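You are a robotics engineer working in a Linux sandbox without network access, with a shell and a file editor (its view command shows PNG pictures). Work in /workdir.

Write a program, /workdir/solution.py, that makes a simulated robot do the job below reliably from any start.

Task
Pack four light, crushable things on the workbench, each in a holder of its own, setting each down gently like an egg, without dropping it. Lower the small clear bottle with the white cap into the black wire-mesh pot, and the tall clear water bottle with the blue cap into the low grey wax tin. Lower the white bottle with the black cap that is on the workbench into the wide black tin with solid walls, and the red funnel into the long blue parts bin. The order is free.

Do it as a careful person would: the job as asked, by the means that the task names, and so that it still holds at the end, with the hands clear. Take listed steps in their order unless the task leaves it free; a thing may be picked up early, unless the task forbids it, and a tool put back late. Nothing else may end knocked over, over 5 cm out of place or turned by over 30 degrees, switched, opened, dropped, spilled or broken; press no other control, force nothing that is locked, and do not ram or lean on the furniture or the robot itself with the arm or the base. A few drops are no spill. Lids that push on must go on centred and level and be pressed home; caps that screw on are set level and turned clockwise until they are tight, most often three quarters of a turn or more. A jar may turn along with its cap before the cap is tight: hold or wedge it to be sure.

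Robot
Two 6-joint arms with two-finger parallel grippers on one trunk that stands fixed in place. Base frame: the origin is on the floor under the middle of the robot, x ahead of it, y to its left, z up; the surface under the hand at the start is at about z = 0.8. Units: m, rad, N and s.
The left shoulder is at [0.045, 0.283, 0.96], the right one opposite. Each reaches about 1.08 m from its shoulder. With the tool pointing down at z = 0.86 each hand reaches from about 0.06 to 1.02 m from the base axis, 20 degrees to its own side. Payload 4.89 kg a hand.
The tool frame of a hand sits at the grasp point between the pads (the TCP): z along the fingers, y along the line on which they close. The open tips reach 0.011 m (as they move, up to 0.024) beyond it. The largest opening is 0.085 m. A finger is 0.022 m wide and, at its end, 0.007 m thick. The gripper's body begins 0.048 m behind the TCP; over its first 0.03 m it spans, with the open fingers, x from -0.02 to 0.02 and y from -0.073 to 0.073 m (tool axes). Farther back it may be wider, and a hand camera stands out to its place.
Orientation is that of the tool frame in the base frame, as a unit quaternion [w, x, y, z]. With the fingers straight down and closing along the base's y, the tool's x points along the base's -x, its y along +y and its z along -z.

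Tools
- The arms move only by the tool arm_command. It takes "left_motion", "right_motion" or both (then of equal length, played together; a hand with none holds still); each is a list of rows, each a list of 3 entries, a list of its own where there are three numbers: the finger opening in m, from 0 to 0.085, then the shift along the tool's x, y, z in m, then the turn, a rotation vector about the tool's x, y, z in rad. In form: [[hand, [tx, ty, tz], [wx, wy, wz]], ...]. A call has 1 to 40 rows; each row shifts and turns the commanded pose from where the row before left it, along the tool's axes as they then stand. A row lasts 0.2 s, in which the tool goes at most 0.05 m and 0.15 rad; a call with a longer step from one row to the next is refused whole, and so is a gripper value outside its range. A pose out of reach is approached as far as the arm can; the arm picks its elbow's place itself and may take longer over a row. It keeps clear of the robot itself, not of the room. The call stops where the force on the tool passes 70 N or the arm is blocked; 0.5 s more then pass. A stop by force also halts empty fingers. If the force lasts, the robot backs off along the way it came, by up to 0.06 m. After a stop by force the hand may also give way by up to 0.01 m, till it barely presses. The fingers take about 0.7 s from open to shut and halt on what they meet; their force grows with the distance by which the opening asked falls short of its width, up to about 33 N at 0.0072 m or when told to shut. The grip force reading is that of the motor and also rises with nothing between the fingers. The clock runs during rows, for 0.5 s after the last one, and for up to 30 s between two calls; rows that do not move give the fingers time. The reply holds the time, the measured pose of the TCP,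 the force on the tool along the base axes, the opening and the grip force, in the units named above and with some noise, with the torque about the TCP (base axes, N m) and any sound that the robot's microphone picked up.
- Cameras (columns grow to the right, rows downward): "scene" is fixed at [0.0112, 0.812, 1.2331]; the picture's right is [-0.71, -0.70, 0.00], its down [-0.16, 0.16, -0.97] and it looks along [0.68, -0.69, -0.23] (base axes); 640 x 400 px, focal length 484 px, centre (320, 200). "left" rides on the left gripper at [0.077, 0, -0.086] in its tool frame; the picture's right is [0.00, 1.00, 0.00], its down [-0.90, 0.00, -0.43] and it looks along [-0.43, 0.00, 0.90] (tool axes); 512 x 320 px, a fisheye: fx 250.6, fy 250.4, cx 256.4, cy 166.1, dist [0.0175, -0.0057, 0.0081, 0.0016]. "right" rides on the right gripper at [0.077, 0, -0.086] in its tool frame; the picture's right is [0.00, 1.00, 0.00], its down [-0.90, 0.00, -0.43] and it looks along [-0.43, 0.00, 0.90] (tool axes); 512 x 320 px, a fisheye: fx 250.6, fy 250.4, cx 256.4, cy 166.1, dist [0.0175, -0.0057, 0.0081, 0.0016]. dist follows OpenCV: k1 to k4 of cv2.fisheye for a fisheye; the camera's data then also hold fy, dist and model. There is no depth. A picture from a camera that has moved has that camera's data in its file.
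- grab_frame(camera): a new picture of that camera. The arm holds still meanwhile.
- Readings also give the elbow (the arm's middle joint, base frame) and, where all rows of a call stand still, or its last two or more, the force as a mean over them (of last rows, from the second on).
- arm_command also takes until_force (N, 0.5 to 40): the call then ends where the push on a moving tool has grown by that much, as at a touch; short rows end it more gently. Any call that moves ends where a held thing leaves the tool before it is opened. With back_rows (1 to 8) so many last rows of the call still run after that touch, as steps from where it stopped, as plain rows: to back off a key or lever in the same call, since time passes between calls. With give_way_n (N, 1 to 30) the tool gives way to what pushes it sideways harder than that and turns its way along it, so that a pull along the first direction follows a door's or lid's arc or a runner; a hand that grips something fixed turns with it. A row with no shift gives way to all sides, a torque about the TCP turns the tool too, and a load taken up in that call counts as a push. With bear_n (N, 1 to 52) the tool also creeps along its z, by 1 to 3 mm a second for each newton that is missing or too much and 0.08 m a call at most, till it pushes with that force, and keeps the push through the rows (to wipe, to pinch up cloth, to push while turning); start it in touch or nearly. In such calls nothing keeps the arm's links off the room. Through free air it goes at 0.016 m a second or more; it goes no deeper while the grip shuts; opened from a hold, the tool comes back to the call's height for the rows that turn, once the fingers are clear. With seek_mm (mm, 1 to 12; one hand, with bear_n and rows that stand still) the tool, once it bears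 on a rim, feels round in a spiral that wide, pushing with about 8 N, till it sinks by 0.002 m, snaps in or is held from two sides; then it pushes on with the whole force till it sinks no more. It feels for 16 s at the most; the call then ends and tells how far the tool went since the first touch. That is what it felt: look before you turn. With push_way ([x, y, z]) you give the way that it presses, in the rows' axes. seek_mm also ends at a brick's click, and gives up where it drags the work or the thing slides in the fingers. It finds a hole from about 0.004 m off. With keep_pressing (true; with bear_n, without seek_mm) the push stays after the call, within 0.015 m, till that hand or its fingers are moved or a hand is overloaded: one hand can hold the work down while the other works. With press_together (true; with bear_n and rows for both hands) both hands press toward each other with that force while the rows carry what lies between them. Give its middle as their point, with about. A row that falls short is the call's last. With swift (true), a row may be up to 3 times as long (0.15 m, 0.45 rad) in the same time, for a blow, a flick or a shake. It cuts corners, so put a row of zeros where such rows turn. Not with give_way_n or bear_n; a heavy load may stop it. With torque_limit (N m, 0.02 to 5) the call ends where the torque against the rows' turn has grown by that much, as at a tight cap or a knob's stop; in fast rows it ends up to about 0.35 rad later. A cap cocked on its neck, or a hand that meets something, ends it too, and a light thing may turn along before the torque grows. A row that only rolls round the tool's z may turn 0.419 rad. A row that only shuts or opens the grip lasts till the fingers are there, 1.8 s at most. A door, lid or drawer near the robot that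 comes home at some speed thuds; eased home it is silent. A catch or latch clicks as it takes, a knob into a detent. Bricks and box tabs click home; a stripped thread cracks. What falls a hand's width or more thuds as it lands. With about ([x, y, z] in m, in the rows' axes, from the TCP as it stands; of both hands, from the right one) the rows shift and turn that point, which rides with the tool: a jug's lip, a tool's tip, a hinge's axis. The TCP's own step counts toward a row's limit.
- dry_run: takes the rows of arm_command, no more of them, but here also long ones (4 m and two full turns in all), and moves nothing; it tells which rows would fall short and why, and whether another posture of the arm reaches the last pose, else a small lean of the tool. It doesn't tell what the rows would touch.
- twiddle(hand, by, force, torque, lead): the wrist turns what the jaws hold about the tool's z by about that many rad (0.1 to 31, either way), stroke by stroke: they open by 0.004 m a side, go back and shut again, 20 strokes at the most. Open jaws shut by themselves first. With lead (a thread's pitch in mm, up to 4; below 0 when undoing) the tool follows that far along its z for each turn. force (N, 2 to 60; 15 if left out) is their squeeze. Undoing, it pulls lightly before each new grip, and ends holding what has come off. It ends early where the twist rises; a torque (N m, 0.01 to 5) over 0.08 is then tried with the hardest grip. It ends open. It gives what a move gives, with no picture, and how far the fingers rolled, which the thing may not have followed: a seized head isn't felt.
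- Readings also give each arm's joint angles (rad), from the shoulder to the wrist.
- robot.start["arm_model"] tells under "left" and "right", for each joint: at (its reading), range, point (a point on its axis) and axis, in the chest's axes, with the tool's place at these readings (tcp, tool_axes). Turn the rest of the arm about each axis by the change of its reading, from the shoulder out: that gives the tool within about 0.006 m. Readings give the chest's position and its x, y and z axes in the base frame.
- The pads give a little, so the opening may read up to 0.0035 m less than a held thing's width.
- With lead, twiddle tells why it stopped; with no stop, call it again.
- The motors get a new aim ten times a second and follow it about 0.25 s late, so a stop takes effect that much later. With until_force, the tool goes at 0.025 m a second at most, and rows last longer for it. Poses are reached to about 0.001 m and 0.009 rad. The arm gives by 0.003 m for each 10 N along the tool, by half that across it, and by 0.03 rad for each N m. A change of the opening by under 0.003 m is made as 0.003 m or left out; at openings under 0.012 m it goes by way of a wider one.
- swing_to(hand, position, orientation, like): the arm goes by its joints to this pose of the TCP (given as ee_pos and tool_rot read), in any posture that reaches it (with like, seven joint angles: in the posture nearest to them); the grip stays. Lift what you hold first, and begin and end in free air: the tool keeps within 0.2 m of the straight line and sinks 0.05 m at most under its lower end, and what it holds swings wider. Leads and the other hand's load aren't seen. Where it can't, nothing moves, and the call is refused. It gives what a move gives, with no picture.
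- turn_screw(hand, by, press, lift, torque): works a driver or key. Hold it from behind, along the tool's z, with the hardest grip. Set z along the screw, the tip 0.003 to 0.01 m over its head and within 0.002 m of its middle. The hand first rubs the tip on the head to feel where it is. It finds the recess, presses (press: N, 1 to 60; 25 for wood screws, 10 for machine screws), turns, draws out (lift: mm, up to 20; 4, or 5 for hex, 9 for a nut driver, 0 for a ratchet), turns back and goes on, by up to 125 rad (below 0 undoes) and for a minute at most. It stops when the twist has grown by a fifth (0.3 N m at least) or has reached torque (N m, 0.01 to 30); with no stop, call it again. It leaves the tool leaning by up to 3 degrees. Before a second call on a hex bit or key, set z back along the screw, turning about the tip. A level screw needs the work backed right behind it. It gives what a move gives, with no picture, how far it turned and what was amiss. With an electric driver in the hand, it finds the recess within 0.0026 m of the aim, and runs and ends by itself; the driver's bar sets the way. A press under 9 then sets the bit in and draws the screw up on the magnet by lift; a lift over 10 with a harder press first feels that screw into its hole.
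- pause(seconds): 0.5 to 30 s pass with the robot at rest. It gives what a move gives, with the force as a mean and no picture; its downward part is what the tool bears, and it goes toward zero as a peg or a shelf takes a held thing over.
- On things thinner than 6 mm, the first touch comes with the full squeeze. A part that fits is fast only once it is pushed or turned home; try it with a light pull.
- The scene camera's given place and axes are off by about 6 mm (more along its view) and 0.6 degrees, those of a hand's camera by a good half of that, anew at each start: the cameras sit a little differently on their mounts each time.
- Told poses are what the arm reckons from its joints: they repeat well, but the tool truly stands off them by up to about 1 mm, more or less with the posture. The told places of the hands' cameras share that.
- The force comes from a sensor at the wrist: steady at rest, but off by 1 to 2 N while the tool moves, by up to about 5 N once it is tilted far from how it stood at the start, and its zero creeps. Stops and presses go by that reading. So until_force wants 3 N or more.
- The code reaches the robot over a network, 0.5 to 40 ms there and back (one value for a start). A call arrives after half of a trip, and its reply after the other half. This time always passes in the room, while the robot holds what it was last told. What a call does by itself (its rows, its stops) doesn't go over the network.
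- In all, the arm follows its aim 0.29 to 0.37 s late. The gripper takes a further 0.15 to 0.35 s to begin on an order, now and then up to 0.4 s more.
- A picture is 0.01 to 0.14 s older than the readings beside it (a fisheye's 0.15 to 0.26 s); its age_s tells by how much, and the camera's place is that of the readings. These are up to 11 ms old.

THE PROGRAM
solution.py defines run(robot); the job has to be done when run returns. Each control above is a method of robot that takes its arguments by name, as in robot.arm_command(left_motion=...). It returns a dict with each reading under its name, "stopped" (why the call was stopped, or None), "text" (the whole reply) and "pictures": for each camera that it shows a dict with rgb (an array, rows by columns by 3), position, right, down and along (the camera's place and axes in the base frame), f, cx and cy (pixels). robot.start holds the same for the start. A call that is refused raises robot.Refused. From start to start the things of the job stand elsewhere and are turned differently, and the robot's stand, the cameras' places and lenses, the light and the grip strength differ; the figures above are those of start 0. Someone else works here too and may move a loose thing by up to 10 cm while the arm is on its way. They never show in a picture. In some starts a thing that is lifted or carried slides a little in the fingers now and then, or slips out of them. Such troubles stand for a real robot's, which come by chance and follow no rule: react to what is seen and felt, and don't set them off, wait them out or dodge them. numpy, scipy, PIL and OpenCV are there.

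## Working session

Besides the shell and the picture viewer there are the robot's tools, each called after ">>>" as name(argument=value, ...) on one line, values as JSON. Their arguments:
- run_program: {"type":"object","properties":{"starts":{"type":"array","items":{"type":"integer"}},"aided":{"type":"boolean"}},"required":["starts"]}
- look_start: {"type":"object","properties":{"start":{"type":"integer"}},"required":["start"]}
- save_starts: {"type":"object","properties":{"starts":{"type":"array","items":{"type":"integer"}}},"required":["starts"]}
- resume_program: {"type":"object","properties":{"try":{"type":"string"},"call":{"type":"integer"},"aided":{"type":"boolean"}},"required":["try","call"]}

Start 0 reads:
time: 0.0
left_ee_pos: [0.5085, 0.236, 1.2297]
left_tool_rot: [0.001, 0.0, 1.0, 0.0]
left_force: [0.0, 0.0, 0.0]
left_torque: [0.0, 0.0, 0.0]
left_opening: 0.0851
left_grip_force: 0.0
left_joint angles: [0.11, -0.04, 0.0, 1.388, 1.349, 1.571, 0.108]
left_elbow: [0.043, 0.415, 1.3849]
right_ee_pos: [0.6021, -0.2506, 1.1549]
right_tool_rot: [0.0, 0.0, 1.0, 0.0]
right_force: [0.0, 0.0, 0.0]
right_torque: [0.0, 0.0, 0.0]
right_opening: 0.0851
right_grip_force: 0.1
right_joint angles: [0.065, 0.143, 0.0, 1.388, 1.529, 1.571, 0.065]
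right_elbow: [0.1202, -0.4089, 1.3809]
chest position: [-0.0, 0.0, 0.9599]
chest axes: [[1.0, 0.0, 0.0], [0.0, 1.0, 0.0], [0.0, 0.0, 1.0]]
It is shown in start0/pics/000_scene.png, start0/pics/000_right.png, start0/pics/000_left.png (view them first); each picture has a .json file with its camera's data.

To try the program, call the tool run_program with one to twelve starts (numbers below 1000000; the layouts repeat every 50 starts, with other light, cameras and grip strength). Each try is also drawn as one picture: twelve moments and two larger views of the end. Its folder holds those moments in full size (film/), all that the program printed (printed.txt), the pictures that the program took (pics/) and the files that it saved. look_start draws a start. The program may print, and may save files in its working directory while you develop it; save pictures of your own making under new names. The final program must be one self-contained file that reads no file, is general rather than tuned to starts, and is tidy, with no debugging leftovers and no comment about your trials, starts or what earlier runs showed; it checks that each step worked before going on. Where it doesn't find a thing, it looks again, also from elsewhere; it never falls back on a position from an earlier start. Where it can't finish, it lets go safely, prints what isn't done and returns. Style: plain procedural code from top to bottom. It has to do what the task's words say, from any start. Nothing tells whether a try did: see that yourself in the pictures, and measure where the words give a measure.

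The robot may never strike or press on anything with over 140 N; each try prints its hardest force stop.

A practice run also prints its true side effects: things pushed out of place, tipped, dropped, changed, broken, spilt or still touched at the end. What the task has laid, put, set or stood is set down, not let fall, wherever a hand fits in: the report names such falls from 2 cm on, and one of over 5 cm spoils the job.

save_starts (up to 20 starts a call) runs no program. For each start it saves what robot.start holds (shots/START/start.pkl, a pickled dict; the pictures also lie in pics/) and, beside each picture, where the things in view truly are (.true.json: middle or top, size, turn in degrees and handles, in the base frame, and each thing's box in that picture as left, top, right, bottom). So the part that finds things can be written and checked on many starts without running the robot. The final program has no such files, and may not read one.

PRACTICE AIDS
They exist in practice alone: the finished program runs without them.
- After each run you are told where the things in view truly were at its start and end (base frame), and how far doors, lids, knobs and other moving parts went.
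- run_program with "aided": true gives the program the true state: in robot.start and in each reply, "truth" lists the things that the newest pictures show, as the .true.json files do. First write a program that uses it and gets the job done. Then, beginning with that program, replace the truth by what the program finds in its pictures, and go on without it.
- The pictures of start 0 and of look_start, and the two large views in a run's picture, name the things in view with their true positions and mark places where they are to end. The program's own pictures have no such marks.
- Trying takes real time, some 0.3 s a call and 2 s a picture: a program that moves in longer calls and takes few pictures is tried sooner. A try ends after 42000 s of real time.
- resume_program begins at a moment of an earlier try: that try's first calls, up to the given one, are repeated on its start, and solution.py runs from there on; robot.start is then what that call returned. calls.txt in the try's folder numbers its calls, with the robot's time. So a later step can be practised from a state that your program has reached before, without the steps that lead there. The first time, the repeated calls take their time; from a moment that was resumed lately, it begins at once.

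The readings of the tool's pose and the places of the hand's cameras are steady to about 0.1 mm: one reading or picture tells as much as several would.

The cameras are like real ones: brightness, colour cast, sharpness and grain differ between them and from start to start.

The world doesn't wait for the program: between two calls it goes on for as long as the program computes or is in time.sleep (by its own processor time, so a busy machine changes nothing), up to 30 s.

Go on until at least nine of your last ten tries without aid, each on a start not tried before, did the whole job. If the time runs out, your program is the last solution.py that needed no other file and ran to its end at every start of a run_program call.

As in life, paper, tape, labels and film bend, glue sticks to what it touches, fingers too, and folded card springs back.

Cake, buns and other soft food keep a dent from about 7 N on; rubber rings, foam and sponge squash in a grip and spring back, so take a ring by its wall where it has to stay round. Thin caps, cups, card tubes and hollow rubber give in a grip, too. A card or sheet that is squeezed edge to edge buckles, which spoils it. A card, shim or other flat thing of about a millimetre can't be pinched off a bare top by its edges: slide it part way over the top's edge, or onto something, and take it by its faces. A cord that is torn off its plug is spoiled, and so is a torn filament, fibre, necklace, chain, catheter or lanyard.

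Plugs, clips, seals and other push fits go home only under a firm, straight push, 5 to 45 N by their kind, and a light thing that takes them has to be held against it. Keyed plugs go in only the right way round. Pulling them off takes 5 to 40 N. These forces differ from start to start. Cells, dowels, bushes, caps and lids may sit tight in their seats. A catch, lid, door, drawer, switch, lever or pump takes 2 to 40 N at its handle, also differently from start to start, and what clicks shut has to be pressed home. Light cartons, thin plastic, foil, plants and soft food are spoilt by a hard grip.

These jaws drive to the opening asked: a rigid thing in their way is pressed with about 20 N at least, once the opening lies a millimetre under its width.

```bash
cd /workdir; ls -laR . | head -50; cat start0/pics/*.json; nproc; free -g; python3 -V; pip list 2>/dev/null
```

```text
.:
total 16
drwxr-xr-x  4 agent agent 4096 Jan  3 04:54 .
drwxr-xr-x 22 root  root  4096 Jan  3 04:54 ..
drwxr-xr-x  2 agent agent 4096 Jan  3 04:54 pics
drwxr-xr-x  3 agent agent 4096 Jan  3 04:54 start0

./pics:
total 8
drwxr-xr-x 2 agent agent 4096 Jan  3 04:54 .
drwxr-xr-x 4 agent agent 4096 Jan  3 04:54 ..

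./start0:
total 12
drwxr-xr-x 3 agent agent 4096 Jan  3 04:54 .
drwxr-xr-x 4 agent agent 4096 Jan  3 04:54 ..
drwxr-xr-x 2 agent agent 4096 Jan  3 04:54 pics

./start0/pics:
total 880
drwxr-xr-x 2 agent agent   4096 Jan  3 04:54 .
drwxr-xr-x 3 agent agent   4096 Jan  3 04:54 ..
-rw-r--r-- 1 agent agent    271 Jan  1  1970 000_left.json
-rw-r--r-- 1 agent agent 250052 Jan  1  1970 000_left.png
-rw-r--r-- 1 agent agent    271 Jan  1  1970 000_right.json
-rw-r--r-- 1 agent agent 269008 Jan  1  1970 000_right.png
-rw-r--r-- 1 agent agent    196 Jan  1  1970 000_scene.json
-rw-r--r-- 1 agent agent 354140 Jan  1  1970 000_scene.png
{"position": [0.4309, 0.2358, 1.3163], "right": [0.0002, 1.0, 0.0003], "down": [0.9013, -0.0004, 0.4331], "along": [0.4331, 0.0003, -0.9013], "f": 250.6, "cx": 256.4, "cy": 166.1, "fy": 250.4, "dist": [0.0175, -0.0057, 0.0081, 0.0016], "model": "fisheye", "age_s": 0.218}{"position": [0.5255, -0.2517, 1.2392], "right": [-0.001, 1.0, 0.0001], "down": [0.9021, 0.0008, 0.4315], "along": [0.4315, 0.0005, -0.9021], "f": 250.6, "cx": 256.4, "cy": 166.1, "fy": 250.4, "dist": [0.0175, -0.0057, 0.0081, 0.0016], "model": "fisheye", "age_s": 0.181}{"position": [0.0112, 0.812, 1.2331], "right": [-0.7129, -0.7013, 0.0], "down": [-0.161, 0.1637, -0.9733], "along": [0.6825, -0.6939, -0.2296], "f": 484.2, "cx": 320.0, "cy": 200.0, "age_s": 0.11}2
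               total        used        free      shared  buff/cache   available
Mem:               3           0           3           0           0           3
Swap:              0           0           0
Python 3.13.15
```

View /workdir/start0/pics/000_scene.png

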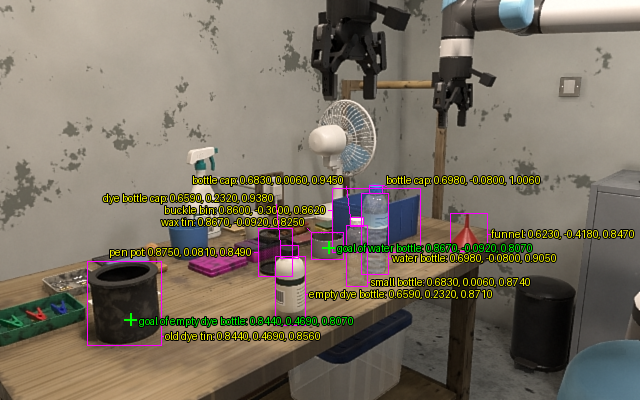

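View /workdir/start0/pics/000_right.png

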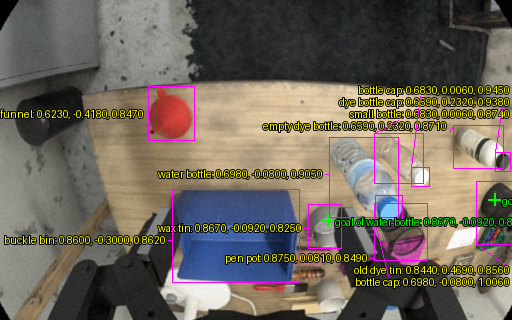

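View /workdir/start0/pics/000_left.png

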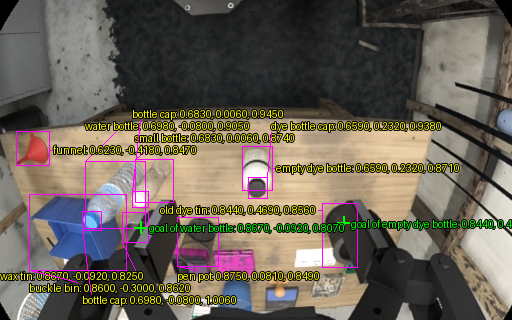

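>>> save_starts(starts=[0,1,2,3,4,5,6,7,8,9,10,11,12,13,14,15,16,17,18,19])

```text
shots/0: start.pkl, pics/000_scene.true.json, pics/000_right.true.json, pics/000_left.true.json
shots/1: start.pkl, pics/000_scene.true.json, pics/000_right.true.json, pics/000_left.true.json
shots/2: start.pkl, pics/000_scene.true.json, pics/000_right.true.json, pics/000_left.true.json
shots/3: start.pkl, pics/000_scene.true.json, pics/000_right.true.json, pics/000_left.true.json
shots/4: start.pkl, pics/000_scene.true.json, pics/000_right.true.json, pics/000_left.true.json
shots/5: start.pkl, pics/000_scene.true.json, pics/000_right.true.json, pics/000_left.true.json
shots/6: start.pkl, pics/000_scene.true.json, pics/000_right.true.json, pics/000_left.true.json
shots/7: start.pkl, pics/000_scene.true.json, pics/000_right.true.json, pics/000_left.true.json
shots/8: start.pkl, pics/000_scene.true.json, pics/000_right.true.json, pics/000_left.true.json
shots/9: start.pkl, pics/000_scene.true.json, pics/000_right.true.json, pics/000_left.true.json
shots/10: start.pkl, pics/000_scene.true.json, pics/000_right.true.json, pics/000_left.true.json
shots/11: start.pkl, pics/000_scene.true.json, pics/000_right.true.json, pics/000_left.true.json
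shots/12: start.pkl, pics/000_scene.true.json, pics/000_right.true.json, pics/000_left.true.json
shots/13: start.pkl, pics/000_scene.true.json, pics/000_right.true.json, pics/000_left.true.json
shots/14: start.pkl, pics/000_scene.true.json, pics/000_right.true.json, pics/000_left.true.json
shots/15: start.pkl, pics/000_scene.true.json, pics/000_right.true.json, pics/000_left.true.json
shots/16: start.pkl, pics/000_scene.true.json, pics/000_right.true.json, pics/000_left.true.json
shots/17: start.pkl, pics/000_scene.true.json, pics/000_right.true.json, pics/000_left.true.json
shots/18: start.pkl, pics/000_scene.true.json, pics/000_right.true.json, pics/000_left.true.json
shots/19: start.pkl, pics/000_scene.true.json, pics/000_right.true.json, pics/000_left.true.json
```

```bash
cd /workdir; ls -R shots/0; cat shots/0/pics/000_scene.true.json; echo; python3 -c "
import pickle
d=pickle.load(open('shots/0/start.pkl','rb'))
for k,v in d.items():
    if k!='pictures': print(k, repr(v))
for k,v in d['pictures'].items():
    print(k,{a:(b if a!='rgb' else (b.shape,b.dtype)) for a,b in v.items()})
import numpy,scipy,cv2,PIL
print(numpy.__version__,scipy.__version__,cv2.__version__,PIL.__version__)
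"; python3 -c "import torch" ; python3 -c "import sklearn"; python3 -c "import matplotlib"; which gcc g++ cc
```

```text
shots/0:
pics
start.pkl

shots/0/pics:
000_left.json
000_left.png
000_left.true.json
000_right.json
000_right.png
000_right.true.json
000_scene.json
000_scene.png
000_scene.true.json
{"time_s": 0.0, "things": [{"name": "empty dye bottle", "centre": [0.659, 0.232, 0.871], "size": [0.056, 0.056, 0.142], "yaw": 57.0, "tilt": 0, "foot_top_z": [0.8, 0.942], "box": [275, 256, 305, 325]}, {"name": "old dye tin", "centre": [0.844, 0.469, 0.856], "size": [0.12, 0.117, 0.112], "yaw": -68.0, "tilt": 0, "foot_top_z": [0.8, 0.912], "box": [87, 261, 161, 345]}, {"name": "small bottle", "centre": [0.683, 0.006, 0.874], "size": [0.047, 0.045, 0.149], "yaw": 172.0, "tilt": 0, "foot_top_z": [0.8, 0.949], "box": [346, 225, 367, 286]}, {"name": "pen pot", "centre": [0.875, 0.081, 0.849], "size": [0.08, 0.08, 0.098], "yaw": 44.0, "tilt": 0, "foot_top_z": [0.8, 0.898], "box": [258, 228, 292, 276]}, {"name": "water bottle", "centre": [0.698, -0.08, 0.905], "size": [0.061, 0.059, 0.21], "yaw": 22.0, "tilt": 0, "foot_top_z": [0.8, 1.01], "box": [361, 193, 388, 274]}, {"name": "wax tin", "centre": [0.867, -0.092, 0.825], "size": [0.086, 0.086, 0.05], "yaw": 69.0, "tilt": 0, "foot_top_z": [0.8, 0.85], "box": [311, 232, 343, 259]}, {"name": "funnel", "centre": [0.623, -0.418, 0.847], "size": [0.101, 0.086, 0.094], "yaw": -164.0, "tilt": 0, "foot_top_z": [0.8, 0.894], "box": [450, 213, 487, 251]}, {"name": "buckle bin", "centre": [0.86, -0.3, 0.862], "size": [0.15, 0.235, 0.125], "yaw": 0.0, "tilt": 0, "foot_top_z": [0.8, 0.925], "handles": [[0.86, -0.414, 0.865]], "box": [332, 188, 420, 252]}, {"name": "bottle cap", "centre": [0.698, -0.08, 1.006], "size": [0.032, 0.032, 0.014],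 "yaw": 22.0, "tilt": 0, "foot_top_z": [0.999, 1.013], "box": [369, 185, 382, 193]}, {"name": "dye bottle cap", "centre": [0.659, 0.232, 0.938], "size": [0.033, 0.032, 0.015], "yaw": 57.0, "tilt": 0, "foot_top_z": [0.93, 0.945], "box": [280, 245, 298, 258]}, {"name": "bottle cap", "centre": [0.683, 0.006, 0.945], "size": [0.029, 0.028, 0.013], "yaw": 172.0, "tilt": 0, "foot_top_z": [0.939, 0.952], "box": [350, 217, 363, 226]}]}
stopped None
text 'time: 0.0\nleft_ee_pos: [0.5085, 0.236, 1.2297]\nleft_tool_rot: [0.001, 0.0, 1.0, 0.0]\nleft_force: [0.0, 0.0, 0.0]\nleft_torque: [0.0, 0.0, 0.0]\nleft_opening: 0.0851\nleft_grip_force: 0.0\nleft_joint angles: [0.11, -0.04, 0.0, 1.388, 1.349, 1.571, 0.108]\nleft_elbow: [0.043, 0.415, 1.3849]\nright_ee_pos: [0.6021, -0.2506, 1.1549]\nright_tool_rot: [0.0, 0.0, 1.0, 0.0]\nright_force: [0.0, 0.0, 0.0]\nright_torque: [0.0, 0.0, 0.0]\nright_opening: 0.0851\nright_grip_force: 0.1\nright_joint angles: [0.065, 0.143, 0.0, 1.388, 1.529, 1.571, 0.065]\nright_elbow: [0.1202, -0.4089, 1.3809]\nchest position: [-0.0, 0.0, 0.9599]\nchest axes: [[1.0, 0.0, 0.0], [0.0, 1.0, 0.0], [0.0, 0.0, 1.0]]'
time 0.0
left_ee_pos [0.5085, 0.236, 1.2297]
left_tool_rot [0.001, 0.0, 1.0, 0.0]
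left_force [0.0, 0.0, 0.0]
left_torque [0.0, 0.0, 0.0]
left_opening 0.0851
left_grip_force 0.0
left_joint angles [0.11, -0.04, 0.0, 1.388, 1.349, 1.571, 0.108]
left_elbow [0.043, 0.415, 1.3849]
right_ee_pos [0.6021, -0.2506, 1.1549]
right_tool_rot [0.0, 0.0, 1.0, 0.0]
right_force [0.0, 0.0, 0.0]
right_torque [0.0, 0.0, 0.0]
right_opening 0.0851
right_grip_force 0.1
right_joint angles [0.065, 0.143, 0.0, 1.388, 1.529, 1.571, 0.065]
right_elbow [0.1202, -0.4089, 1.3809]
chest position [-0.0, 0.0, 0.9599]
chest axes [[1.0, 0.0, 0.0], [0.0, 1.0, 0.0], [0.0, 0.0, 1.0]]
arm_model {'left': {'at': [0.10908, -0.03962, 0.0, 1.38701, 1.34896, 1.57097, 0.10873], 'range': [[-2.96706, 2.96706], [-1.65806, 1.95477], [0.0, 0.0], [0.03491, 2.86234], [-1.15192, 4.76475], [-2.96706, 2.96706], [-3.05433, 3.05433]], 'point': [[0.06, 0.42, 0.0], [0.045, 0.2828, 0.0], [0.045, 0.2828, 0.0], [0.0425, 0.4149, 0.4247], [0.4225, 0.3732, 0.5115], [0.4087, 0.247, 0.5115], [0.5083, 0.2361, 0.4116]], 'axis': [[0.0, 0.0, -1.0], [0.1089, 0.9941, 0.0], [0.0, 0.0, 0.0], [0.1089, 0.9941, 0.0], [-0.1089, -0.9941, 0.0], [0.9941, -0.1089, 0.0015], [-0.0015, -0.0001, 1.0]], 'slides': [False, False, False, False, False, False, False], 'tcp': [0.5085, 0.2361, 0.2696], 'tool_axes': [[-1.0, 0.0004, -0.0015], [0.0004, 1.0, 0.0001], [0.0015, 0.0001, -1.0]]}, 'right': {'at': [0.06458, 0.14242, 0.0, 1.38719, 1.52908, 1.57097, 0.0637], 'range': [[-2.96706, 2.96706], [-1.65806, 1.95477], [0.0, 0.0], [0.03491, 2.86234], [-1.15192, 4.76475], [-2.96706, 2.96706], [-3.05433, 3.05433]], 'point': [[0.06, -0.42, 0.0], [0.0511, -0.2823, 0.0], [0.0511, -0.2823, 0.0], [0.1197, -0.4091, 0.4207], [0.5106, -0.3838, 0.4369], [0.5024, -0.2571, 0.4369], [0.6021, -0.2507, 0.3368]], 'axis': [[0.0, 0.0, 1.0], [-0.0645, 0.9979, 0.0], [0.0,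 0.0, 0.0], [-0.0645, 0.9979, 0.0], [0.0645, -0.9979, 0.0], [-0.9979, -0.0645, 0.0003], [-0.0003, -0.0002, -1.0]], 'slides': [False, False, False, False, False, False, False], 'tcp': [0.6021, -0.2507, 0.1948], 'tool_axes': [[-1.0, -0.0009, 0.0003], [-0.0009, 1.0, -0.0002], [-0.0003, -0.0002, -1.0]]}}
scene {'position': array([0.0112, 0.812 , 1.2331]), 'right': array([-0.7129, -0.7013,  0.    ]), 'down': array([-0.161 ,  0.1637, -0.9733]), 'along': array([ 0.6825, -0.6939, -0.2296]), 'f': 484.2, 'cx': 320.0, 'cy': 200.0, 'age_s': 0.11, 'rgb': ((400, 640, 3), dtype('uint8'))}
right {'position': array([ 0.5255, -0.2517,  1.2392]), 'right': array([-1.e-03,  1.e+00,  1.e-04]), 'down': array([9.021e-01, 8.000e-04, 4.315e-01]), 'along': array([ 4.315e-01,  5.000e-04, -9.021e-01]), 'f': 250.6, 'cx': 256.4, 'cy': 166.1, 'fy': 250.4, 'dist': array([ 0.0175, -0.0057,  0.0081,  0.0016]), 'model': 'fisheye', 'age_s': 0.181, 'rgb': ((320, 512, 3), dtype('uint8'))}
left {'position': array([0.4309, 0.2358, 1.3163]), 'right': array([2.e-04, 1.e+00, 3.e-04]), 'down': array([ 9.013e-01, -4.000e-04,  4.331e-01]), 'along': array([ 4.331e-01,  3.000e-04, -9.013e-01]), 'f': 250.6, 'cx': 256.4, 'cy': 166.1, 'fy': 250.4, 'dist': array([ 0.0175, -0.0057,  0.0081,  0.0016]), 'model': 'fisheye', 'age_s': 0.218, 'rgb': ((320, 512, 3), dtype('uint8'))}
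2.3.5 1.16.1 4.12.0 12.3.0Traceback (most recent call last):
  File "<string>", line 1, in <module>
    import torch
ModuleNotFoundError: No module named 'torch'
Traceback (most recent call last):
  File "<string>", line 1, in <module>
    import sklearn
ModuleNotFoundError: No module named 'sklearn'
Traceback (most recent call last):
  File "<string>", line 1, in <module>
    import matplotlib
ModuleNotFoundError: No module named 'matplotlib'
which: no gcc in (/usr/local/sbin:/usr/local/bin:/usr/sbin:/usr/bin:/sbin:/bin)
which: no g++ in (/usr/local/sbin:/usr/local/bin:/usr/sbin:/usr/bin:/sbin:/bin)
which: no cc in (/usr/local/sbin:/usr/local/bin:/usr/sbin:/usr/bin:/sbin:/bin)
```

```bash
cd /workdir; mkdir -p dev; cat > dev/tab.py <<'E'
import json,pickle,sys,glob,os
rows={}
for s in sorted(int(x) for x in os.listdir('shots')):
    T={}
    for c in ['scene','left','right']:
        for t in json.load(open(f'shots/{s}/pics/000_{c}.true.json'))['things']:
            T[(t['name'],tuple(t['centre']))]=t
    for (n,c),t in T.items(): rows.setdefault(n,[]).append((s,t))
    d=pickle.load(open(f'shots/{s}/start.pkl','rb'))
    p=d['pictures']
    print(s,d['left_ee_pos'],d['right_ee_pos'],d['chest position'],p['scene']['position'],p['scene']['along'],p['scene']['f'],p['left']['f'],p['left']['cx'],p['left']['cy'],p['right']['f'])
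for n,l in rows.items():
    print(n)
    for s,t in l: print('  ',s,t['centre'],t['size'],t['yaw'],t['tilt'],t['foot_top_z'],t.get('handles',''))
E
python3 dev/tab.py
python3 -c "
from PIL import Image
for g in range(5):
    W=Image.new('RGB',(640+1024,1600))
    for i in range(4):
        s=g*4+i
        W.paste(Image.open(f'shots/{s}/pics/000_scene.png'),(0,400*i))
        W.paste(Image.open(f'shots/{s}/pics/000_right.png'),(640,400*i))
        W.paste(Image.open(f'shots/{s}/pics/000_left.png'),(640+512,400*i))
    W.save(f'dev/m{g}.png')
"
```

```text
0 [0.5085, 0.236, 1.2297] [0.6021, -0.2506, 1.1549] [-0.0, 0.0, 0.9599] [0.0112 0.812  1.2331] [ 0.6825 -0.6939 -0.2296] 484.2 250.6 256.4 166.1 250.6
1 [0.5768, 0.2786, 1.1598] [0.5399, -0.2933, 1.1599] [0.0001, 0.0001, 0.96] [1.109  0.892  1.2137] [-0.4589 -0.8333 -0.3082] 527.8 250.6 256.4 166.1 250.6
2 [0.5191, 0.2129, 1.1583] [0.4577, -0.1242, 1.2206] [0.0001, 0.0, 0.9599] [ 0.1058 -0.7931  1.2047] [ 0.5943  0.7628 -0.2546] 549.5 250.6 256.4 166.1 250.6
3 [0.4426, 0.171, 1.2318] [0.5396, -0.1531, 1.1542] [0.0, -0.0001, 0.96] [ 0.3308 -0.9032  1.199 ] [ 0.3523  0.8922 -0.2826] 549.5 250.6 256.4 166.1 250.6
4 [0.4956, 0.2614, 1.1477] [0.517, -0.217, 1.1452] [-0.0, 0.0, 0.9599] [-0.1447  0.9609  1.334 ] [ 0.6651 -0.6961 -0.2702] 549.5 250.6 256.4 166.1 250.6
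5 [0.5117, 0.2284, 1.2234] [0.5201, -0.209, 1.16] [-0.0, 0.0001, 0.96] [ 0.9912 -0.7535  1.3725] [-0.3976  0.7863 -0.473 ] 431.6 250.6 256.4 166.1 250.6
6 [0.4575, 0.1273, 1.1769] [0.5198, -0.2098, 1.1828] [-0.0001, -0.0001, 0.96] [ 0.2935 -0.9248  1.1834] [ 0.4014  0.8826 -0.2448] 549.5 250.6 256.4 166.1 250.6
7 [0.5355, 0.1659, 1.1602] [0.4921, -0.2685, 1.2132] [-0.0001, -0.0, 0.9601] [ 0.4563 -0.9435  1.2007] [ 0.2431  0.9393 -0.2422] 549.5 250.6 256.4 166.1 250.6
8 [0.5154, 0.2193, 1.2065] [0.4467, -0.1608, 1.2276] [0.0002, -0.0001, 0.96] [0.8388 0.9683 1.2194] [-0.0898 -0.9576 -0.2738] 549.5 250.6 256.4 166.1 250.6
9 [0.4501, 0.1504, 1.2007] [0.5784, -0.3106, 1.1828] [-0.0001, -0.0001, 0.9599] [0.3009 0.7778 1.2523] [ 0.5198 -0.7989 -0.3026] 549.5 250.6 256.4 166.1 250.6
10 [0.5894, 0.3021, 1.1622] [0.4561, -0.1305, 1.1894] [0.0001, 0.0, 0.96] [0.0349 0.7398 1.158 ] [ 0.7207 -0.6657 -0.1934] 529.8 250.6 256.4 166.1 250.6
11 [0.5085, 0.2366, 1.1526] [0.5108, -0.231, 1.2026] [-0.0001, -0.0001, 0.9598] [ 0.1878 -0.8564  1.1936] [ 0.5582  0.7948 -0.2381] 549.5 250.6 256.4 166.1 250.6
12 [0.3795, 0.0807, 1.233] [0.5009, -0.2527, 1.1973] [0.0001, 0.0002, 0.9598] [-0.1133 -0.7124  1.2645] [ 0.7831  0.5524 -0.2856] 549.5 250.6 256.4 166.1 250.6
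13 [0.4797, 0.2901, 1.2173] [0.531, -0.1788, 1.1798] [-0.0001, -0.0001, 0.96] [ 0.3137 -0.794   1.3257] [ 0.3895  0.7962 -0.463 ] 546.4 250.6 256.4 166.1 250.6
14 [0.4996, 0.2562, 1.1816] [0.4484, -0.1549, 1.204] [0.0, -0.0002, 0.9599] [ 0.4911 -0.8771  1.3012] [ 0.2625  0.8944 -0.3622] 549.5 250.6 256.4 166.1 250.6
15 [0.5606, 0.2472, 1.1813] [0.4548, -0.1355, 1.1857] [-0.0001, 0.0002, 0.96] [1.2633 0.7406 1.3631] [-0.53   -0.6973 -0.4825] 433.0 250.6 256.4 166.1 250.6
16 [0.5748, 0.3434, 1.1607] [0.4576, -0.1257, 1.2124] [-0.0, 0.0001, 0.9599] [1.1719 0.905  1.1709] [-0.5051 -0.8276 -0.2448] 549.5 250.6 256.4 166.1 250.6
17 [0.6048, 0.24, 1.1507] [0.5326, -0.1735, 1.1416] [0.0, 0.0, 0.9599] [-0.0662 -0.9921  1.3214] [ 0.6093  0.7453 -0.2706] 549.5 250.6 256.4 166.1 250.6
18 [0.5869, 0.2971, 1.1632] [0.4549, -0.1336, 1.2222] [-0.0001, -0.0001, 0.96] [ 1.2242 -0.551   1.3726] [-0.594   0.6516 -0.4719] 500.3 250.6 256.4 166.1 250.6
19 [0.4776, 0.2933, 1.1898] [0.4443, -0.1676, 1.224] [-0.0001, -0.0001, 0.96] [ 0.1079 -0.7079  1.3786] [ 0.5341  0.713  -0.4543] 540.8 250.6 256.4 166.1 250.6
empty dye bottle
   0 [0.659, 0.232, 0.871] [0.056, 0.056, 0.142] 57.0 0 [0.8, 0.942] 
   1 [0.61, 0.091, 0.871] [0.056, 0.056, 0.142] 173.0 0 [0.8, 0.942] 
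   2 [0.709, 0.428, 0.871] [0.056, 0.056, 0.142] 63.0 0 [0.8, 0.942] 
   3 [0.663, 0.225, 0.871] [0.056, 0.056, 0.142] -168.0 0 [0.8, 0.942] 
   4 [0.695, 0.193, 0.871] [0.056, 0.056, 0.142] -57.0 0 [0.8, 0.942] 
   5 [0.712, 0.448, 0.871] [0.056, 0.056, 0.142] -19.0 0 [0.8, 0.942] 
   6 [0.609, 0.164, 0.871] [0.056, 0.056, 0.142] 159.0 0 [0.8, 0.942] 
   7 [0.612, 0.284, 0.871] [0.056, 0.056, 0.142] -161.0 0 [0.8, 0.942] 
   8 [0.724, 0.173, 0.871] [0.056, 0.056, 0.142] 141.0 0 [0.8, 0.942] 
   9 [0.712, 0.032, 0.871] [0.056, 0.056, 0.142] 82.0 0 [0.8, 0.942] 
   10 [0.673, 0.451, 0.871] [0.056, 0.056, 0.142] 14.0 0 [0.8, 0.942] 
   11 [0.797, 0.283, 0.871] [0.056, 0.056, 0.142] -170.0 0 [0.8, 0.942] 
   12 [0.628, 0.418, 0.871] [0.056, 0.056, 0.142] -147.0 0 [0.8, 0.942] 
   13 [0.744, 0.454, 0.871] [0.056, 0.056, 0.142] -62.0 0 [0.8, 0.942] 
   14 [0.704, 0.322, 0.871] [0.056, 0.056, 0.142] 101.0 0 [0.8, 0.942] 
   15 [0.717, 0.214, 0.871] [0.056, 0.056, 0.142] -25.0 0 [0.8, 0.942] 
   16 [0.694, 0.274, 0.871] [0.056, 0.056, 0.142] -28.0 0 [0.8, 0.942] 
   17 [0.667, 0.136, 0.871] [0.056, 0.056, 0.142] -153.0 0 [0.8, 0.942] 
   18 [0.688, 0.496, 0.871] [0.056, 0.056, 0.142] 172.0 0 [0.8, 0.942] 
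   19 [0.622, 0.432, 0.871] [0.056, 0.056, 0.142] -127.0 0 [0.8, 0.942] 
old dye tin
   0 [0.844, 0.469, 0.856] [0.12, 0.117, 0.112] -68.0 0 [0.8, 0.912] 
   1 [0.887, 0.42, 0.856] [0.12, 0.117, 0.112] -83.0 0 [0.8, 0.912] 
   2 [0.856, 0.389, 0.856] [0.12, 0.117, 0.112] -9.0 0 [0.8, 0.912] 
   3 [0.872, 0.41, 0.856] [0.12, 0.117, 0.112] -10.0 0 [0.8, 0.912] 
   4 [0.873, 0.32, 0.856] [0.12, 0.117, 0.112] -16.0 0 [0.8, 0.912] 
   5 [0.845, 0.311, 0.856] [0.12, 0.117, 0.112] -71.0 0 [0.8, 0.912] 
   6 [0.855, 0.227, 0.856] [0.12, 0.117, 0.112] -107.0 0 [0.8, 0.912] 
   7 [0.851, 0.174, 0.856] [0.12, 0.117, 0.112] 178.0 0 [0.8, 0.912] 
   8 [0.908, 0.392, 0.856] [0.12, 0.117, 0.112] -74.0 0 [0.8, 0.912] 
   9 [0.899, 0.285, 0.856] [0.12, 0.117, 0.112] 33.0 0 [0.8, 0.912] 
   10 [0.872, 0.415, 0.856] [0.12, 0.117, 0.112] 95.0 0 [0.8, 0.912] 
   11 [0.924, 0.348, 0.856] [0.12, 0.117, 0.112] 109.0 0 [0.8, 0.912] 
   12 [0.885, 0.278, 0.856] [0.12, 0.117, 0.112] -82.0 0 [0.8, 0.912] 
   13 [0.863, 0.339, 0.856] [0.12, 0.117, 0.112] 3.0 0 [0.8, 0.912] 
   14 [0.914, 0.393, 0.856] [0.12, 0.117, 0.112] -51.0 0 [0.8, 0.912] 
   15 [0.909, 0.396, 0.856] [0.12, 0.117, 0.112] 76.0 0 [0.8, 0.912] 
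   16 [0.855, 0.447, 0.856] [0.12, 0.117, 0.112] -124.0 0 [0.8, 0.912] 
   17 [0.934, 0.374, 0.856] [0.12, 0.117, 0.112] 4.0 0 [0.8, 0.912] 
   18 [0.88, 0.32, 0.856] [0.12, 0.117, 0.112] 0.0 0 [0.8, 0.912] 
   19 [0.88, 0.385, 0.856] [0.12, 0.117, 0.112] 103.0 0 [0.8, 0.912] 
small bottle
   0 [0.683, 0.006, 0.874] [0.047, 0.045, 0.149] 172.0 0 [0.8, 0.949] 
   1 [0.69, 0.286, 0.874] [0.047, 0.045, 0.149] -129.0 0 [0.8, 0.949] 
   2 [0.631, 0.11, 0.874] [0.047, 0.045, 0.149] 93.0 0 [0.8, 0.949] 
   3 [0.763, 0.348, 0.874] [0.047, 0.045, 0.149] -83.0 0 [0.8, 0.949] 
   4 [0.615, 0.052, 0.874] [0.047, 0.045, 0.149] -89.0 0 [0.8, 0.949] 
   5 [0.628, 0.104, 0.874] [0.047, 0.045, 0.149] -55.0 0 [0.8, 0.949] 
   6 [0.63, 0.033, 0.874] [0.047, 0.045, 0.149] 107.0 0 [0.8, 0.949] 
   7 [0.636, 0.103, 0.874] [0.047, 0.045, 0.149] 18.0 0 [0.8, 0.949] 
   8 [0.806, 0.053, 0.874] [0.047, 0.045, 0.149] -101.0 0 [0.8, 0.949] 
   9 [0.683, 0.285, 0.874] [0.047, 0.045, 0.149] 146.0 0 [0.8, 0.949] 
   10 [0.761, 0.083, 0.874] [0.047, 0.045, 0.149] -85.0 0 [0.8, 0.949] 
   11 [0.641, 0.067, 0.874] [0.047, 0.045, 0.149] -167.0 0 [0.8, 0.949] 
   12 [0.638, -0.149, 0.874] [0.047, 0.045, 0.149] 20.0 0 [0.8, 0.949] 
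   13 [0.754, 0.315, 0.874] [0.047, 0.045, 0.149] -47.0 0 [0.8, 0.949] 
   14 [0.733, 0.07, 0.874] [0.047, 0.045, 0.149] -29.0 0 [0.8, 0.949] 
   15 [0.678, 0.013, 0.874] [0.047, 0.045, 0.149] -140.0 0 [0.8, 0.949] 
   16 [0.609, 0.229, 0.874] [0.047, 0.045, 0.149] 64.0 0 [0.8, 0.949] 
   17 [0.78, 0.013, 0.874] [0.047, 0.045, 0.149] -141.0 0 [0.8, 0.949] 
   18 [0.608, 0.24, 0.874] [0.047, 0.045, 0.149] 99.0 0 [0.8, 0.949] 
   19 [0.659, 0.272, 0.874] [0.047, 0.045, 0.149] 1.0 0 [0.8, 0.949] 
pen pot
   0 [0.875, 0.081, 0.849] [0.08, 0.08, 0.098] 44.0 0 [0.8, 0.898] 
   1 [0.842, 0.044, 0.849] [0.08, 0.08, 0.098] 12.0 0 [0.8, 0.898] 
   2 [0.849, 0.075, 0.849] [0.08, 0.08, 0.098] -131.0 0 [0.8, 0.898] 
   3 [0.875, 0.132, 0.849] [0.08, 0.08, 0.098] 16.0 0 [0.8, 0.898] 
   4 [0.883, 0.148, 0.849] [0.08, 0.08, 0.098] 5.0 0 [0.8, 0.898] 
   5 [0.872, 0.151, 0.849] [0.08, 0.08, 0.098] -8.0 0 [0.8, 0.898] 
   6 [0.875, 0.08, 0.849] [0.08, 0.08, 0.098] -118.0 0 [0.8, 0.898] 
   7 [0.88, 0.05, 0.849] [0.08, 0.08, 0.098] 0.0 0 [0.8, 0.898] 
   8 [0.941, 0.172, 0.849] [0.08, 0.08, 0.098] -95.0 0 [0.8, 0.898] 
   9 [0.919, 0.043, 0.849] [0.08, 0.08, 0.098] -60.0 0 [0.8, 0.898] 
   10 [0.869, 0.266, 0.849] [0.08, 0.08, 0.098] 147.0 0 [0.8, 0.898] 
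   11 [0.926, 0.067, 0.849] [0.08, 0.08, 0.098] 114.0 0 [0.8, 0.898] 
   12 [0.861, 0.062, 0.849] [0.08, 0.08, 0.098] -35.0 0 [0.8, 0.898] 
   13 [0.87, 0.14, 0.849] [0.08, 0.08, 0.098] 97.0 0 [0.8, 0.898] 
   14 [0.897, 0.225, 0.849] [0.08, 0.08, 0.098] 84.0 0 [0.8, 0.898] 
   15 [0.902, 0.149, 0.849] [0.08, 0.08, 0.098] 169.0 0 [0.8, 0.898] 
   16 [0.845, 0.123, 0.849] [0.08, 0.08, 0.098] 143.0 0 [0.8, 0.898] 
   17 [0.896, 0.111, 0.849] [0.08, 0.08, 0.098] 5.0 0 [0.8, 0.898] 
   18 [0.86, 0.155, 0.849] [0.08, 0.08, 0.098] 47.0 0 [0.8, 0.898] 
   19 [0.853, 0.131, 0.849] [0.08, 0.08, 0.098] 114.0 0 [0.8, 0.898] 
water bottle
   0 [0.698, -0.08, 0.905] [0.061, 0.059, 0.21] 22.0 0 [0.8, 1.01] 
   1 [0.663, -0.059, 0.905] [0.061, 0.059, 0.21] 59.0 0 [0.8, 1.01] 
   2 [0.634, -0.01, 0.905] [0.061, 0.059, 0.21] -13.0 0 [0.8, 1.01] 
   3 [0.653, -0.05, 0.905] [0.061, 0.059, 0.21] 122.0 0 [0.8, 1.01] 
   4 [0.63, -0.125, 0.905] [0.061, 0.059, 0.21] -5.0 0 [0.8, 1.01] 
   5 [0.779, -0.037, 0.905] [0.061, 0.059, 0.21] -178.0 0 [0.8, 1.01] 
   6 [0.655, -0.125, 0.905] [0.061, 0.059, 0.21] -99.0 0 [0.8, 1.01] 
   7 [0.713, -0.051, 0.905] [0.061, 0.059, 0.21] -4.0 0 [0.8, 1.01] 
   8 [0.721, 0.065, 0.905] [0.061, 0.059, 0.21] -65.0 0 [0.8, 1.01] 
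   9 [0.795, -0.078, 0.905] [0.061, 0.059, 0.21] -91.0 0 [0.8, 1.01] 
   10 [0.819, -0.068, 0.905] [0.061, 0.059, 0.21] -3.0 0 [0.8, 1.01] 
   11 [0.758, -0.083, 0.905] [0.061, 0.059, 0.21] -88.0 0 [0.8, 1.01] 
   12 [0.698, -0.324, 0.905] [0.061, 0.059, 0.21] 6.0 0 [0.8, 1.01] 
   13 [0.609, -0.099, 0.905] [0.061, 0.059, 0.21] -13.0 0 [0.8, 1.01] 
   14 [0.75, -0.087, 0.905] [0.061, 0.059, 0.21] 111.0 0 [0.8, 1.01] 
   15 [0.781, -0.002, 0.905] [0.061, 0.059, 0.21] -99.0 0 [0.8, 1.01] 
   16 [0.7, 0.002, 0.905] [0.061, 0.059, 0.21] 80.0 0 [0.8, 1.01] 
   17 [0.769, 0.137, 0.905] [0.061, 0.059, 0.21] -75.0 0 [0.8, 1.01] 
   18 [0.77, 0.032, 0.905] [0.061, 0.059, 0.21] -144.0 0 [0.8, 1.01] 
   19 [0.659, 0.022, 0.905] [0.061, 0.059, 0.21] -110.0 0 [0.8, 1.01] 
wax tin
   0 [0.867, -0.092, 0.825] [0.086, 0.086, 0.05] 69.0 0 [0.8, 0.85] 
   1 [0.851, -0.097, 0.825] [0.086, 0.086, 0.05] -100.0 0 [0.8, 0.85] 
   2 [0.842, -0.061, 0.825] [0.086, 0.086, 0.05] 0.0 0 [0.8, 0.85] 
   3 [0.85, -0.024, 0.825] [0.086, 0.086, 0.05] 171.0 0 [0.8, 0.85] 
   4 [0.841, 0.025, 0.825] [0.086, 0.086, 0.05] 86.0 0 [0.8, 0.85] 
   5 [0.875, -0.039, 0.825] [0.086, 0.086, 0.05] 175.0 0 [0.8, 0.85] 
   6 [0.861, -0.06, 0.825] [0.086, 0.086, 0.05] 131.0 0 [0.8, 0.85] 
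   7 [0.846, -0.073, 0.825] [0.086, 0.086, 0.05] 94.0 0 [0.8, 0.85] 
   8 [0.905, -0.03, 0.825] [0.086, 0.086, 0.05] 41.0 0 [0.8, 0.85] 
   9 [0.93, -0.07, 0.825] [0.086, 0.086, 0.05] 0.0 0 [0.8, 0.85] 
   10 [0.879, 0.036, 0.825] [0.086, 0.086, 0.05] 102.0 0 [0.8, 0.85] 
   11 [0.906, -0.153, 0.825] [0.086, 0.086, 0.05] -54.0 0 [0.8, 0.85] 
   12 [0.863, -0.159, 0.825] [0.086, 0.086, 0.05] 149.0 0 [0.8, 0.85] 
   13 [0.869, -0.072, 0.825] [0.086, 0.086, 0.05] 63.0 0 [0.8, 0.85] 
   14 [0.899, -0.058, 0.825] [0.086, 0.086, 0.05] -146.0 0 [0.8, 0.85] 
   15 [0.892, -0.046, 0.825] [0.086, 0.086, 0.05] 2.0 0 [0.8, 0.85] 
   16 [0.882, -0.067, 0.825] [0.086, 0.086, 0.05] -76.0 0 [0.8, 0.85] 
   17 [0.906, -0.032, 0.825] [0.086, 0.086, 0.05] -130.0 0 [0.8, 0.85] 
   18 [0.878, -0.06, 0.825] [0.086, 0.086, 0.05] -6.0 0 [0.8, 0.85] 
   19 [0.871, 0.002, 0.825] [0.086, 0.086, 0.05] -75.0 0 [0.8, 0.85] 
funnel
   0 [0.623, -0.418, 0.847] [0.101, 0.086, 0.094] -164.0 0 [0.8, 0.894] 
   1 [0.687, -0.426, 0.847] [0.101, 0.086, 0.094] -63.0 0 [0.8, 0.894] 
   2 [0.655, -0.41, 0.847] [0.101, 0.086, 0.094] -83.0 0 [0.8, 0.894] 
   3 [0.651, -0.389, 0.847] [0.101, 0.086, 0.094] -19.0 0 [0.8, 0.894] 
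   4 [0.708, -0.028, 0.847] [0.101, 0.086, 0.094] -170.0 0 [0.8, 0.894] 
   5 [0.707, -0.275, 0.847] [0.101, 0.086, 0.094] 89.0 0 [0.8, 0.894] 
   6 [0.653, -0.395, 0.847] [0.101, 0.086, 0.094] -98.0 0 [0.8, 0.894] 
   7 [0.725, -0.158, 0.847] [0.101, 0.086, 0.094] 9.0 0 [0.8, 0.894] 
   8 [0.728, -0.096, 0.847] [0.101, 0.086, 0.094] -82.0 0 [0.8, 0.894] 
   9 [0.738, -0.329, 0.847] [0.101, 0.086, 0.094] -44.0 0 [0.8, 0.894] 
   10 [0.672, -0.196, 0.847] [0.101, 0.086, 0.094] -17.0 0 [0.8, 0.894] 
   11 [0.711, -0.393, 0.847] [0.101, 0.086, 0.094] 72.0 0 [0.8, 0.894] 
   12 [0.67, -0.533, 0.847] [0.101, 0.086, 0.094] -76.0 0 [0.8, 0.894] 
   13 [0.688, -0.39, 0.847] [0.101, 0.086, 0.094] 172.0 0 [0.8, 0.894] 
   14 [0.717, -0.234, 0.847] [0.101, 0.086, 0.094] -91.0 0 [0.8, 0.894] 
   15 [0.686, -0.274, 0.847] [0.101, 0.086, 0.094] -86.0 0 [0.8, 0.894] 
   16 [0.652, -0.244, 0.847] [0.101, 0.086, 0.094] -34.0 0 [0.8, 0.894] 
   17 [0.663, -0.186, 0.847] [0.101, 0.086, 0.094] 107.0 0 [0.8, 0.894] 
   18 [0.676, -0.153, 0.847] [0.101, 0.086, 0.094] 12.0 0 [0.8, 0.894] 
   19 [0.68, -0.383, 0.847] [0.101, 0.086, 0.094] 171.0 0 [0.8, 0.894] 
buckle bin
   0 [0.86, -0.3, 0.862] [0.15, 0.235, 0.125] 0.0 0 [0.8, 0.925] [[0.86, -0.414, 0.865]]
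   1 [0.86, -0.3, 0.862] [0.15, 0.235, 0.125] 0.0 0 [0.8, 0.925] [[0.86, -0.414, 0.865]]
   2 [0.86, -0.3, 0.862] [0.15, 0.235, 0.125] 0.0 0 [0.8, 0.925] [[0.86, -0.414, 0.865]]
   3 [0.86, -0.25, 0.862] [0.15, 0.235, 0.125] 0.0 0 [0.8, 0.925] [[0.86, -0.364, 0.865]]
   4 [0.86, -0.3, 0.862] [0.15, 0.235, 0.125] 0.0 0 [0.8, 0.925] [[0.86, -0.414, 0.865]]
   5 [0.86, -0.3, 0.862] [0.15, 0.235, 0.125] 0.0 0 [0.8, 0.925] [[0.86, -0.414, 0.865]]
   6 [0.86, -0.35, 0.862] [0.15, 0.235, 0.125] 0.0 0 [0.8, 0.925] [[0.86, -0.464, 0.865]]
   7 [0.86, -0.35, 0.862] [0.15, 0.235, 0.125] 0.0 0 [0.8, 0.925] [[0.86, -0.464, 0.865]]
   8 [0.91, -0.3, 0.862] [0.15, 0.235, 0.125] 0.0 0 [0.8, 0.925] [[0.91, -0.414, 0.865]]
   9 [0.91, -0.3, 0.862] [0.15, 0.235, 0.125] 0.0 0 [0.8, 0.925] [[0.91, -0.414, 0.865]]
   10 [0.86, -0.25, 0.862] [0.15, 0.235, 0.125] 0.0 0 [0.8, 0.925] [[0.86, -0.364, 0.865]]
   11 [0.91, -0.35, 0.862] [0.15, 0.235, 0.125] 0.0 0 [0.8, 0.925] [[0.91, -0.464, 0.865]]
   12 [0.86, -0.35, 0.862] [0.15, 0.235, 0.125] 0.0 0 [0.8, 0.925] [[0.86, -0.464, 0.865]]
   13 [0.86, -0.3, 0.862] [0.15, 0.235, 0.125] 0.0 0 [0.8, 0.925] [[0.86, -0.414, 0.865]]
   14 [0.91, -0.3, 0.862] [0.15, 0.235, 0.125] 0.0 0 [0.8, 0.925] [[0.91, -0.414, 0.865]]
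   15 [0.91, -0.3, 0.862] [0.15, 0.235, 0.125] 0.0 0 [0.8, 0.925] [[0.91, -0.414, 0.865]]
   16 [0.86, -0.25, 0.862] [0.15, 0.235, 0.125] 0.0 0 [0.8, 0.925] [[0.86, -0.364, 0.865]]
   17 [0.899, -0.273, 0.862] [0.15, 0.235, 0.125] -5.0 0 [0.8, 0.925] [[0.889, -0.387, 0.865]]
   18 [0.86, -0.25, 0.862] [0.15, 0.235, 0.125] 0.0 0 [0.8, 0.925] [[0.86, -0.364, 0.865]]
   19 [0.86, -0.25, 0.862] [0.15, 0.235, 0.125] 0.0 0 [0.8, 0.925] [[0.86, -0.364, 0.865]]
bottle cap
   0 [0.698, -0.08, 1.006] [0.032, 0.032, 0.014] 22.0 0 [0.999, 1.013] 
   0 [0.683, 0.006, 0.945] [0.029, 0.028, 0.013] 172.0 0 [0.939, 0.952] 
   1 [0.69, 0.286, 0.945] [0.029, 0.028, 0.013] -129.0 0 [0.939, 0.952] 
   1 [0.663, -0.059, 1.006] [0.032, 0.032, 0.014] 59.0 0 [0.999, 1.013] 
   2 [0.631, 0.11, 0.945] [0.029, 0.028, 0.013] 93.0 0 [0.939, 0.952] 
   2 [0.634, -0.01, 1.006] [0.032, 0.032, 0.014] -13.0 0 [0.999, 1.013] 
   3 [0.653, -0.05, 1.006] [0.032, 0.032, 0.014] 122.0 0 [0.999, 1.013] 
   4 [0.63, -0.125, 1.006] [0.032, 0.032, 0.014] -5.0 0 [0.999, 1.013] 
   4 [0.615, 0.052, 0.945] [0.029, 0.028, 0.013] -89.0 0 [0.939, 0.952] 
   5 [0.628, 0.104, 0.945] [0.029, 0.028, 0.013] -55.0 0 [0.939, 0.952] 
   5 [0.779, -0.037, 1.006] [0.032, 0.032, 0.014] -178.0 0 [0.999, 1.013] 
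   6 [0.655, -0.125, 1.006] [0.032, 0.032, 0.014] -99.0 0 [0.999, 1.013] 
   6 [0.63, 0.033, 0.945] [0.029, 0.028, 0.013] 107.0 0 [0.939, 0.952] 
   7 [0.636, 0.103, 0.945] [0.029, 0.028, 0.013] 18.0 0 [0.939, 0.952] 
   7 [0.713, -0.051, 1.006] [0.032, 0.032, 0.014] -4.0 0 [0.999, 1.013] 
   8 [0.721, 0.065, 1.006] [0.032, 0.032, 0.014] -65.0 0 [0.999, 1.013] 
   8 [0.806, 0.053, 0.945] [0.029, 0.028, 0.013] -101.0 0 [0.939, 0.952] 
   9 [0.795, -0.078, 1.006] [0.032, 0.032, 0.014] -91.0 0 [0.999, 1.013] 
   9 [0.683, 0.285, 0.945] [0.029, 0.028, 0.013] 146.0 0 [0.939, 0.952] 
   10 [0.761, 0.083, 0.945] [0.029, 0.028, 0.013] -85.0 0 [0.939, 0.952] 
   10 [0.819, -0.068, 1.006] [0.032, 0.032, 0.014] -3.0 0 [0.999, 1.013] 
   11 [0.641, 0.067, 0.945] [0.029, 0.028, 0.013] -167.0 0 [0.939, 0.952] 
   11 [0.758, -0.083, 1.006] [0.032, 0.032, 0.014] -88.0 0 [0.999, 1.013] 
   12 [0.698, -0.324, 1.006] [0.032, 0.032, 0.014] 6.0 0 [0.999, 1.013] 
   12 [0.638, -0.149, 0.945] [0.029, 0.028, 0.013] 20.0 0 [0.939, 0.952] 
   13 [0.609, -0.099, 1.006] [0.032, 0.032, 0.014] -13.0 0 [0.999, 1.013] 
   13 [0.754, 0.315, 0.945] [0.029, 0.028, 0.013] -47.0 0 [0.939, 0.952] 
   14 [0.75, -0.087, 1.006] [0.032, 0.032, 0.014] 111.0 0 [0.999, 1.013] 
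   14 [0.733, 0.07, 0.945] [0.029, 0.028, 0.013] -29.0 0 [0.939, 0.952] 
   15 [0.678, 0.013, 0.945] [0.029, 0.028, 0.013] -140.0 0 [0.939, 0.952] 
   15 [0.781, -0.002, 1.006] [0.032, 0.032, 0.014] -99.0 0 [0.999, 1.013] 
   16 [0.609, 0.229, 0.945] [0.029, 0.028, 0.013] 64.0 0 [0.939, 0.952] 
   16 [0.7, 0.002, 1.006] [0.032, 0.032, 0.014] 80.0 0 [0.999, 1.013] 
   17 [0.769, 0.137, 1.006] [0.032, 0.032, 0.014] -75.0 0 [0.999, 1.013] 
   17 [0.78, 0.013, 0.945] [0.029, 0.028, 0.013] -141.0 0 [0.939, 0.952] 
   18 [0.608, 0.24, 0.945] [0.029, 0.028, 0.013] 99.0 0 [0.939, 0.952] 
   18 [0.77, 0.032, 1.006] [0.032, 0.032, 0.014] -144.0 0 [0.999, 1.013] 
   19 [0.659, 0.272, 0.945] [0.029, 0.028, 0.013] 1.0 0 [0.939, 0.952] 
   19 [0.659, 0.022, 1.006] [0.032, 0.032, 0.014] -110.0 0 [0.999, 1.013] 
dye bottle cap
   0 [0.659, 0.232, 0.938] [0.033, 0.032, 0.015] 57.0 0 [0.93, 0.945] 
   1 [0.61, 0.091, 0.938] [0.033, 0.032, 0.015] 173.0 0 [0.93, 0.945] 
   2 [0.709, 0.428, 0.938] [0.033, 0.032, 0.015] 63.0 0 [0.93, 0.945] 
   3 [0.663, 0.225, 0.938] [0.033, 0.032, 0.015] -168.0 0 [0.93, 0.945] 
   4 [0.695, 0.193, 0.938] [0.033, 0.032, 0.015] -57.0 0 [0.93, 0.945] 
   5 [0.712, 0.448, 0.938] [0.033, 0.032, 0.015] -19.0 0 [0.93, 0.945] 
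   6 [0.609, 0.164, 0.938] [0.033, 0.032, 0.015] 159.0 0 [0.93, 0.945] 
   7 [0.612, 0.284, 0.938] [0.033, 0.032, 0.015] -161.0 0 [0.93, 0.945] 
   8 [0.724, 0.173, 0.938] [0.033, 0.032, 0.015] 141.0 0 [0.93, 0.945] 
   9 [0.712, 0.032, 0.938] [0.033, 0.032, 0.015] 82.0 0 [0.93, 0.945] 
   10 [0.673, 0.451, 0.938] [0.033, 0.032, 0.015] 14.0 0 [0.93, 0.945] 
   11 [0.797, 0.283, 0.938] [0.033, 0.032, 0.015] -170.0 0 [0.93, 0.945] 
   13 [0.744, 0.454, 0.938] [0.033, 0.032, 0.015] -62.0 0 [0.93, 0.945] 
   14 [0.704, 0.322, 0.938] [0.033, 0.032, 0.015] 101.0 0 [0.93, 0.945] 
   15 [0.717, 0.214, 0.938] [0.033, 0.032, 0.015] -25.0 0 [0.93, 0.945] 
   16 [0.694, 0.274, 0.938] [0.033, 0.032, 0.015] -28.0 0 [0.93, 0.945] 
   17 [0.667, 0.136, 0.938] [0.033, 0.032, 0.015] -153.0 0 [0.93, 0.945] 
   18 [0.688, 0.496, 0.938] [0.033, 0.032, 0.015] 172.0 0 [0.93, 0.945] 
   19 [0.622, 0.432, 0.938] [0.033, 0.032, 0.015] -127.0 0 [0.93, 0.945] 
```

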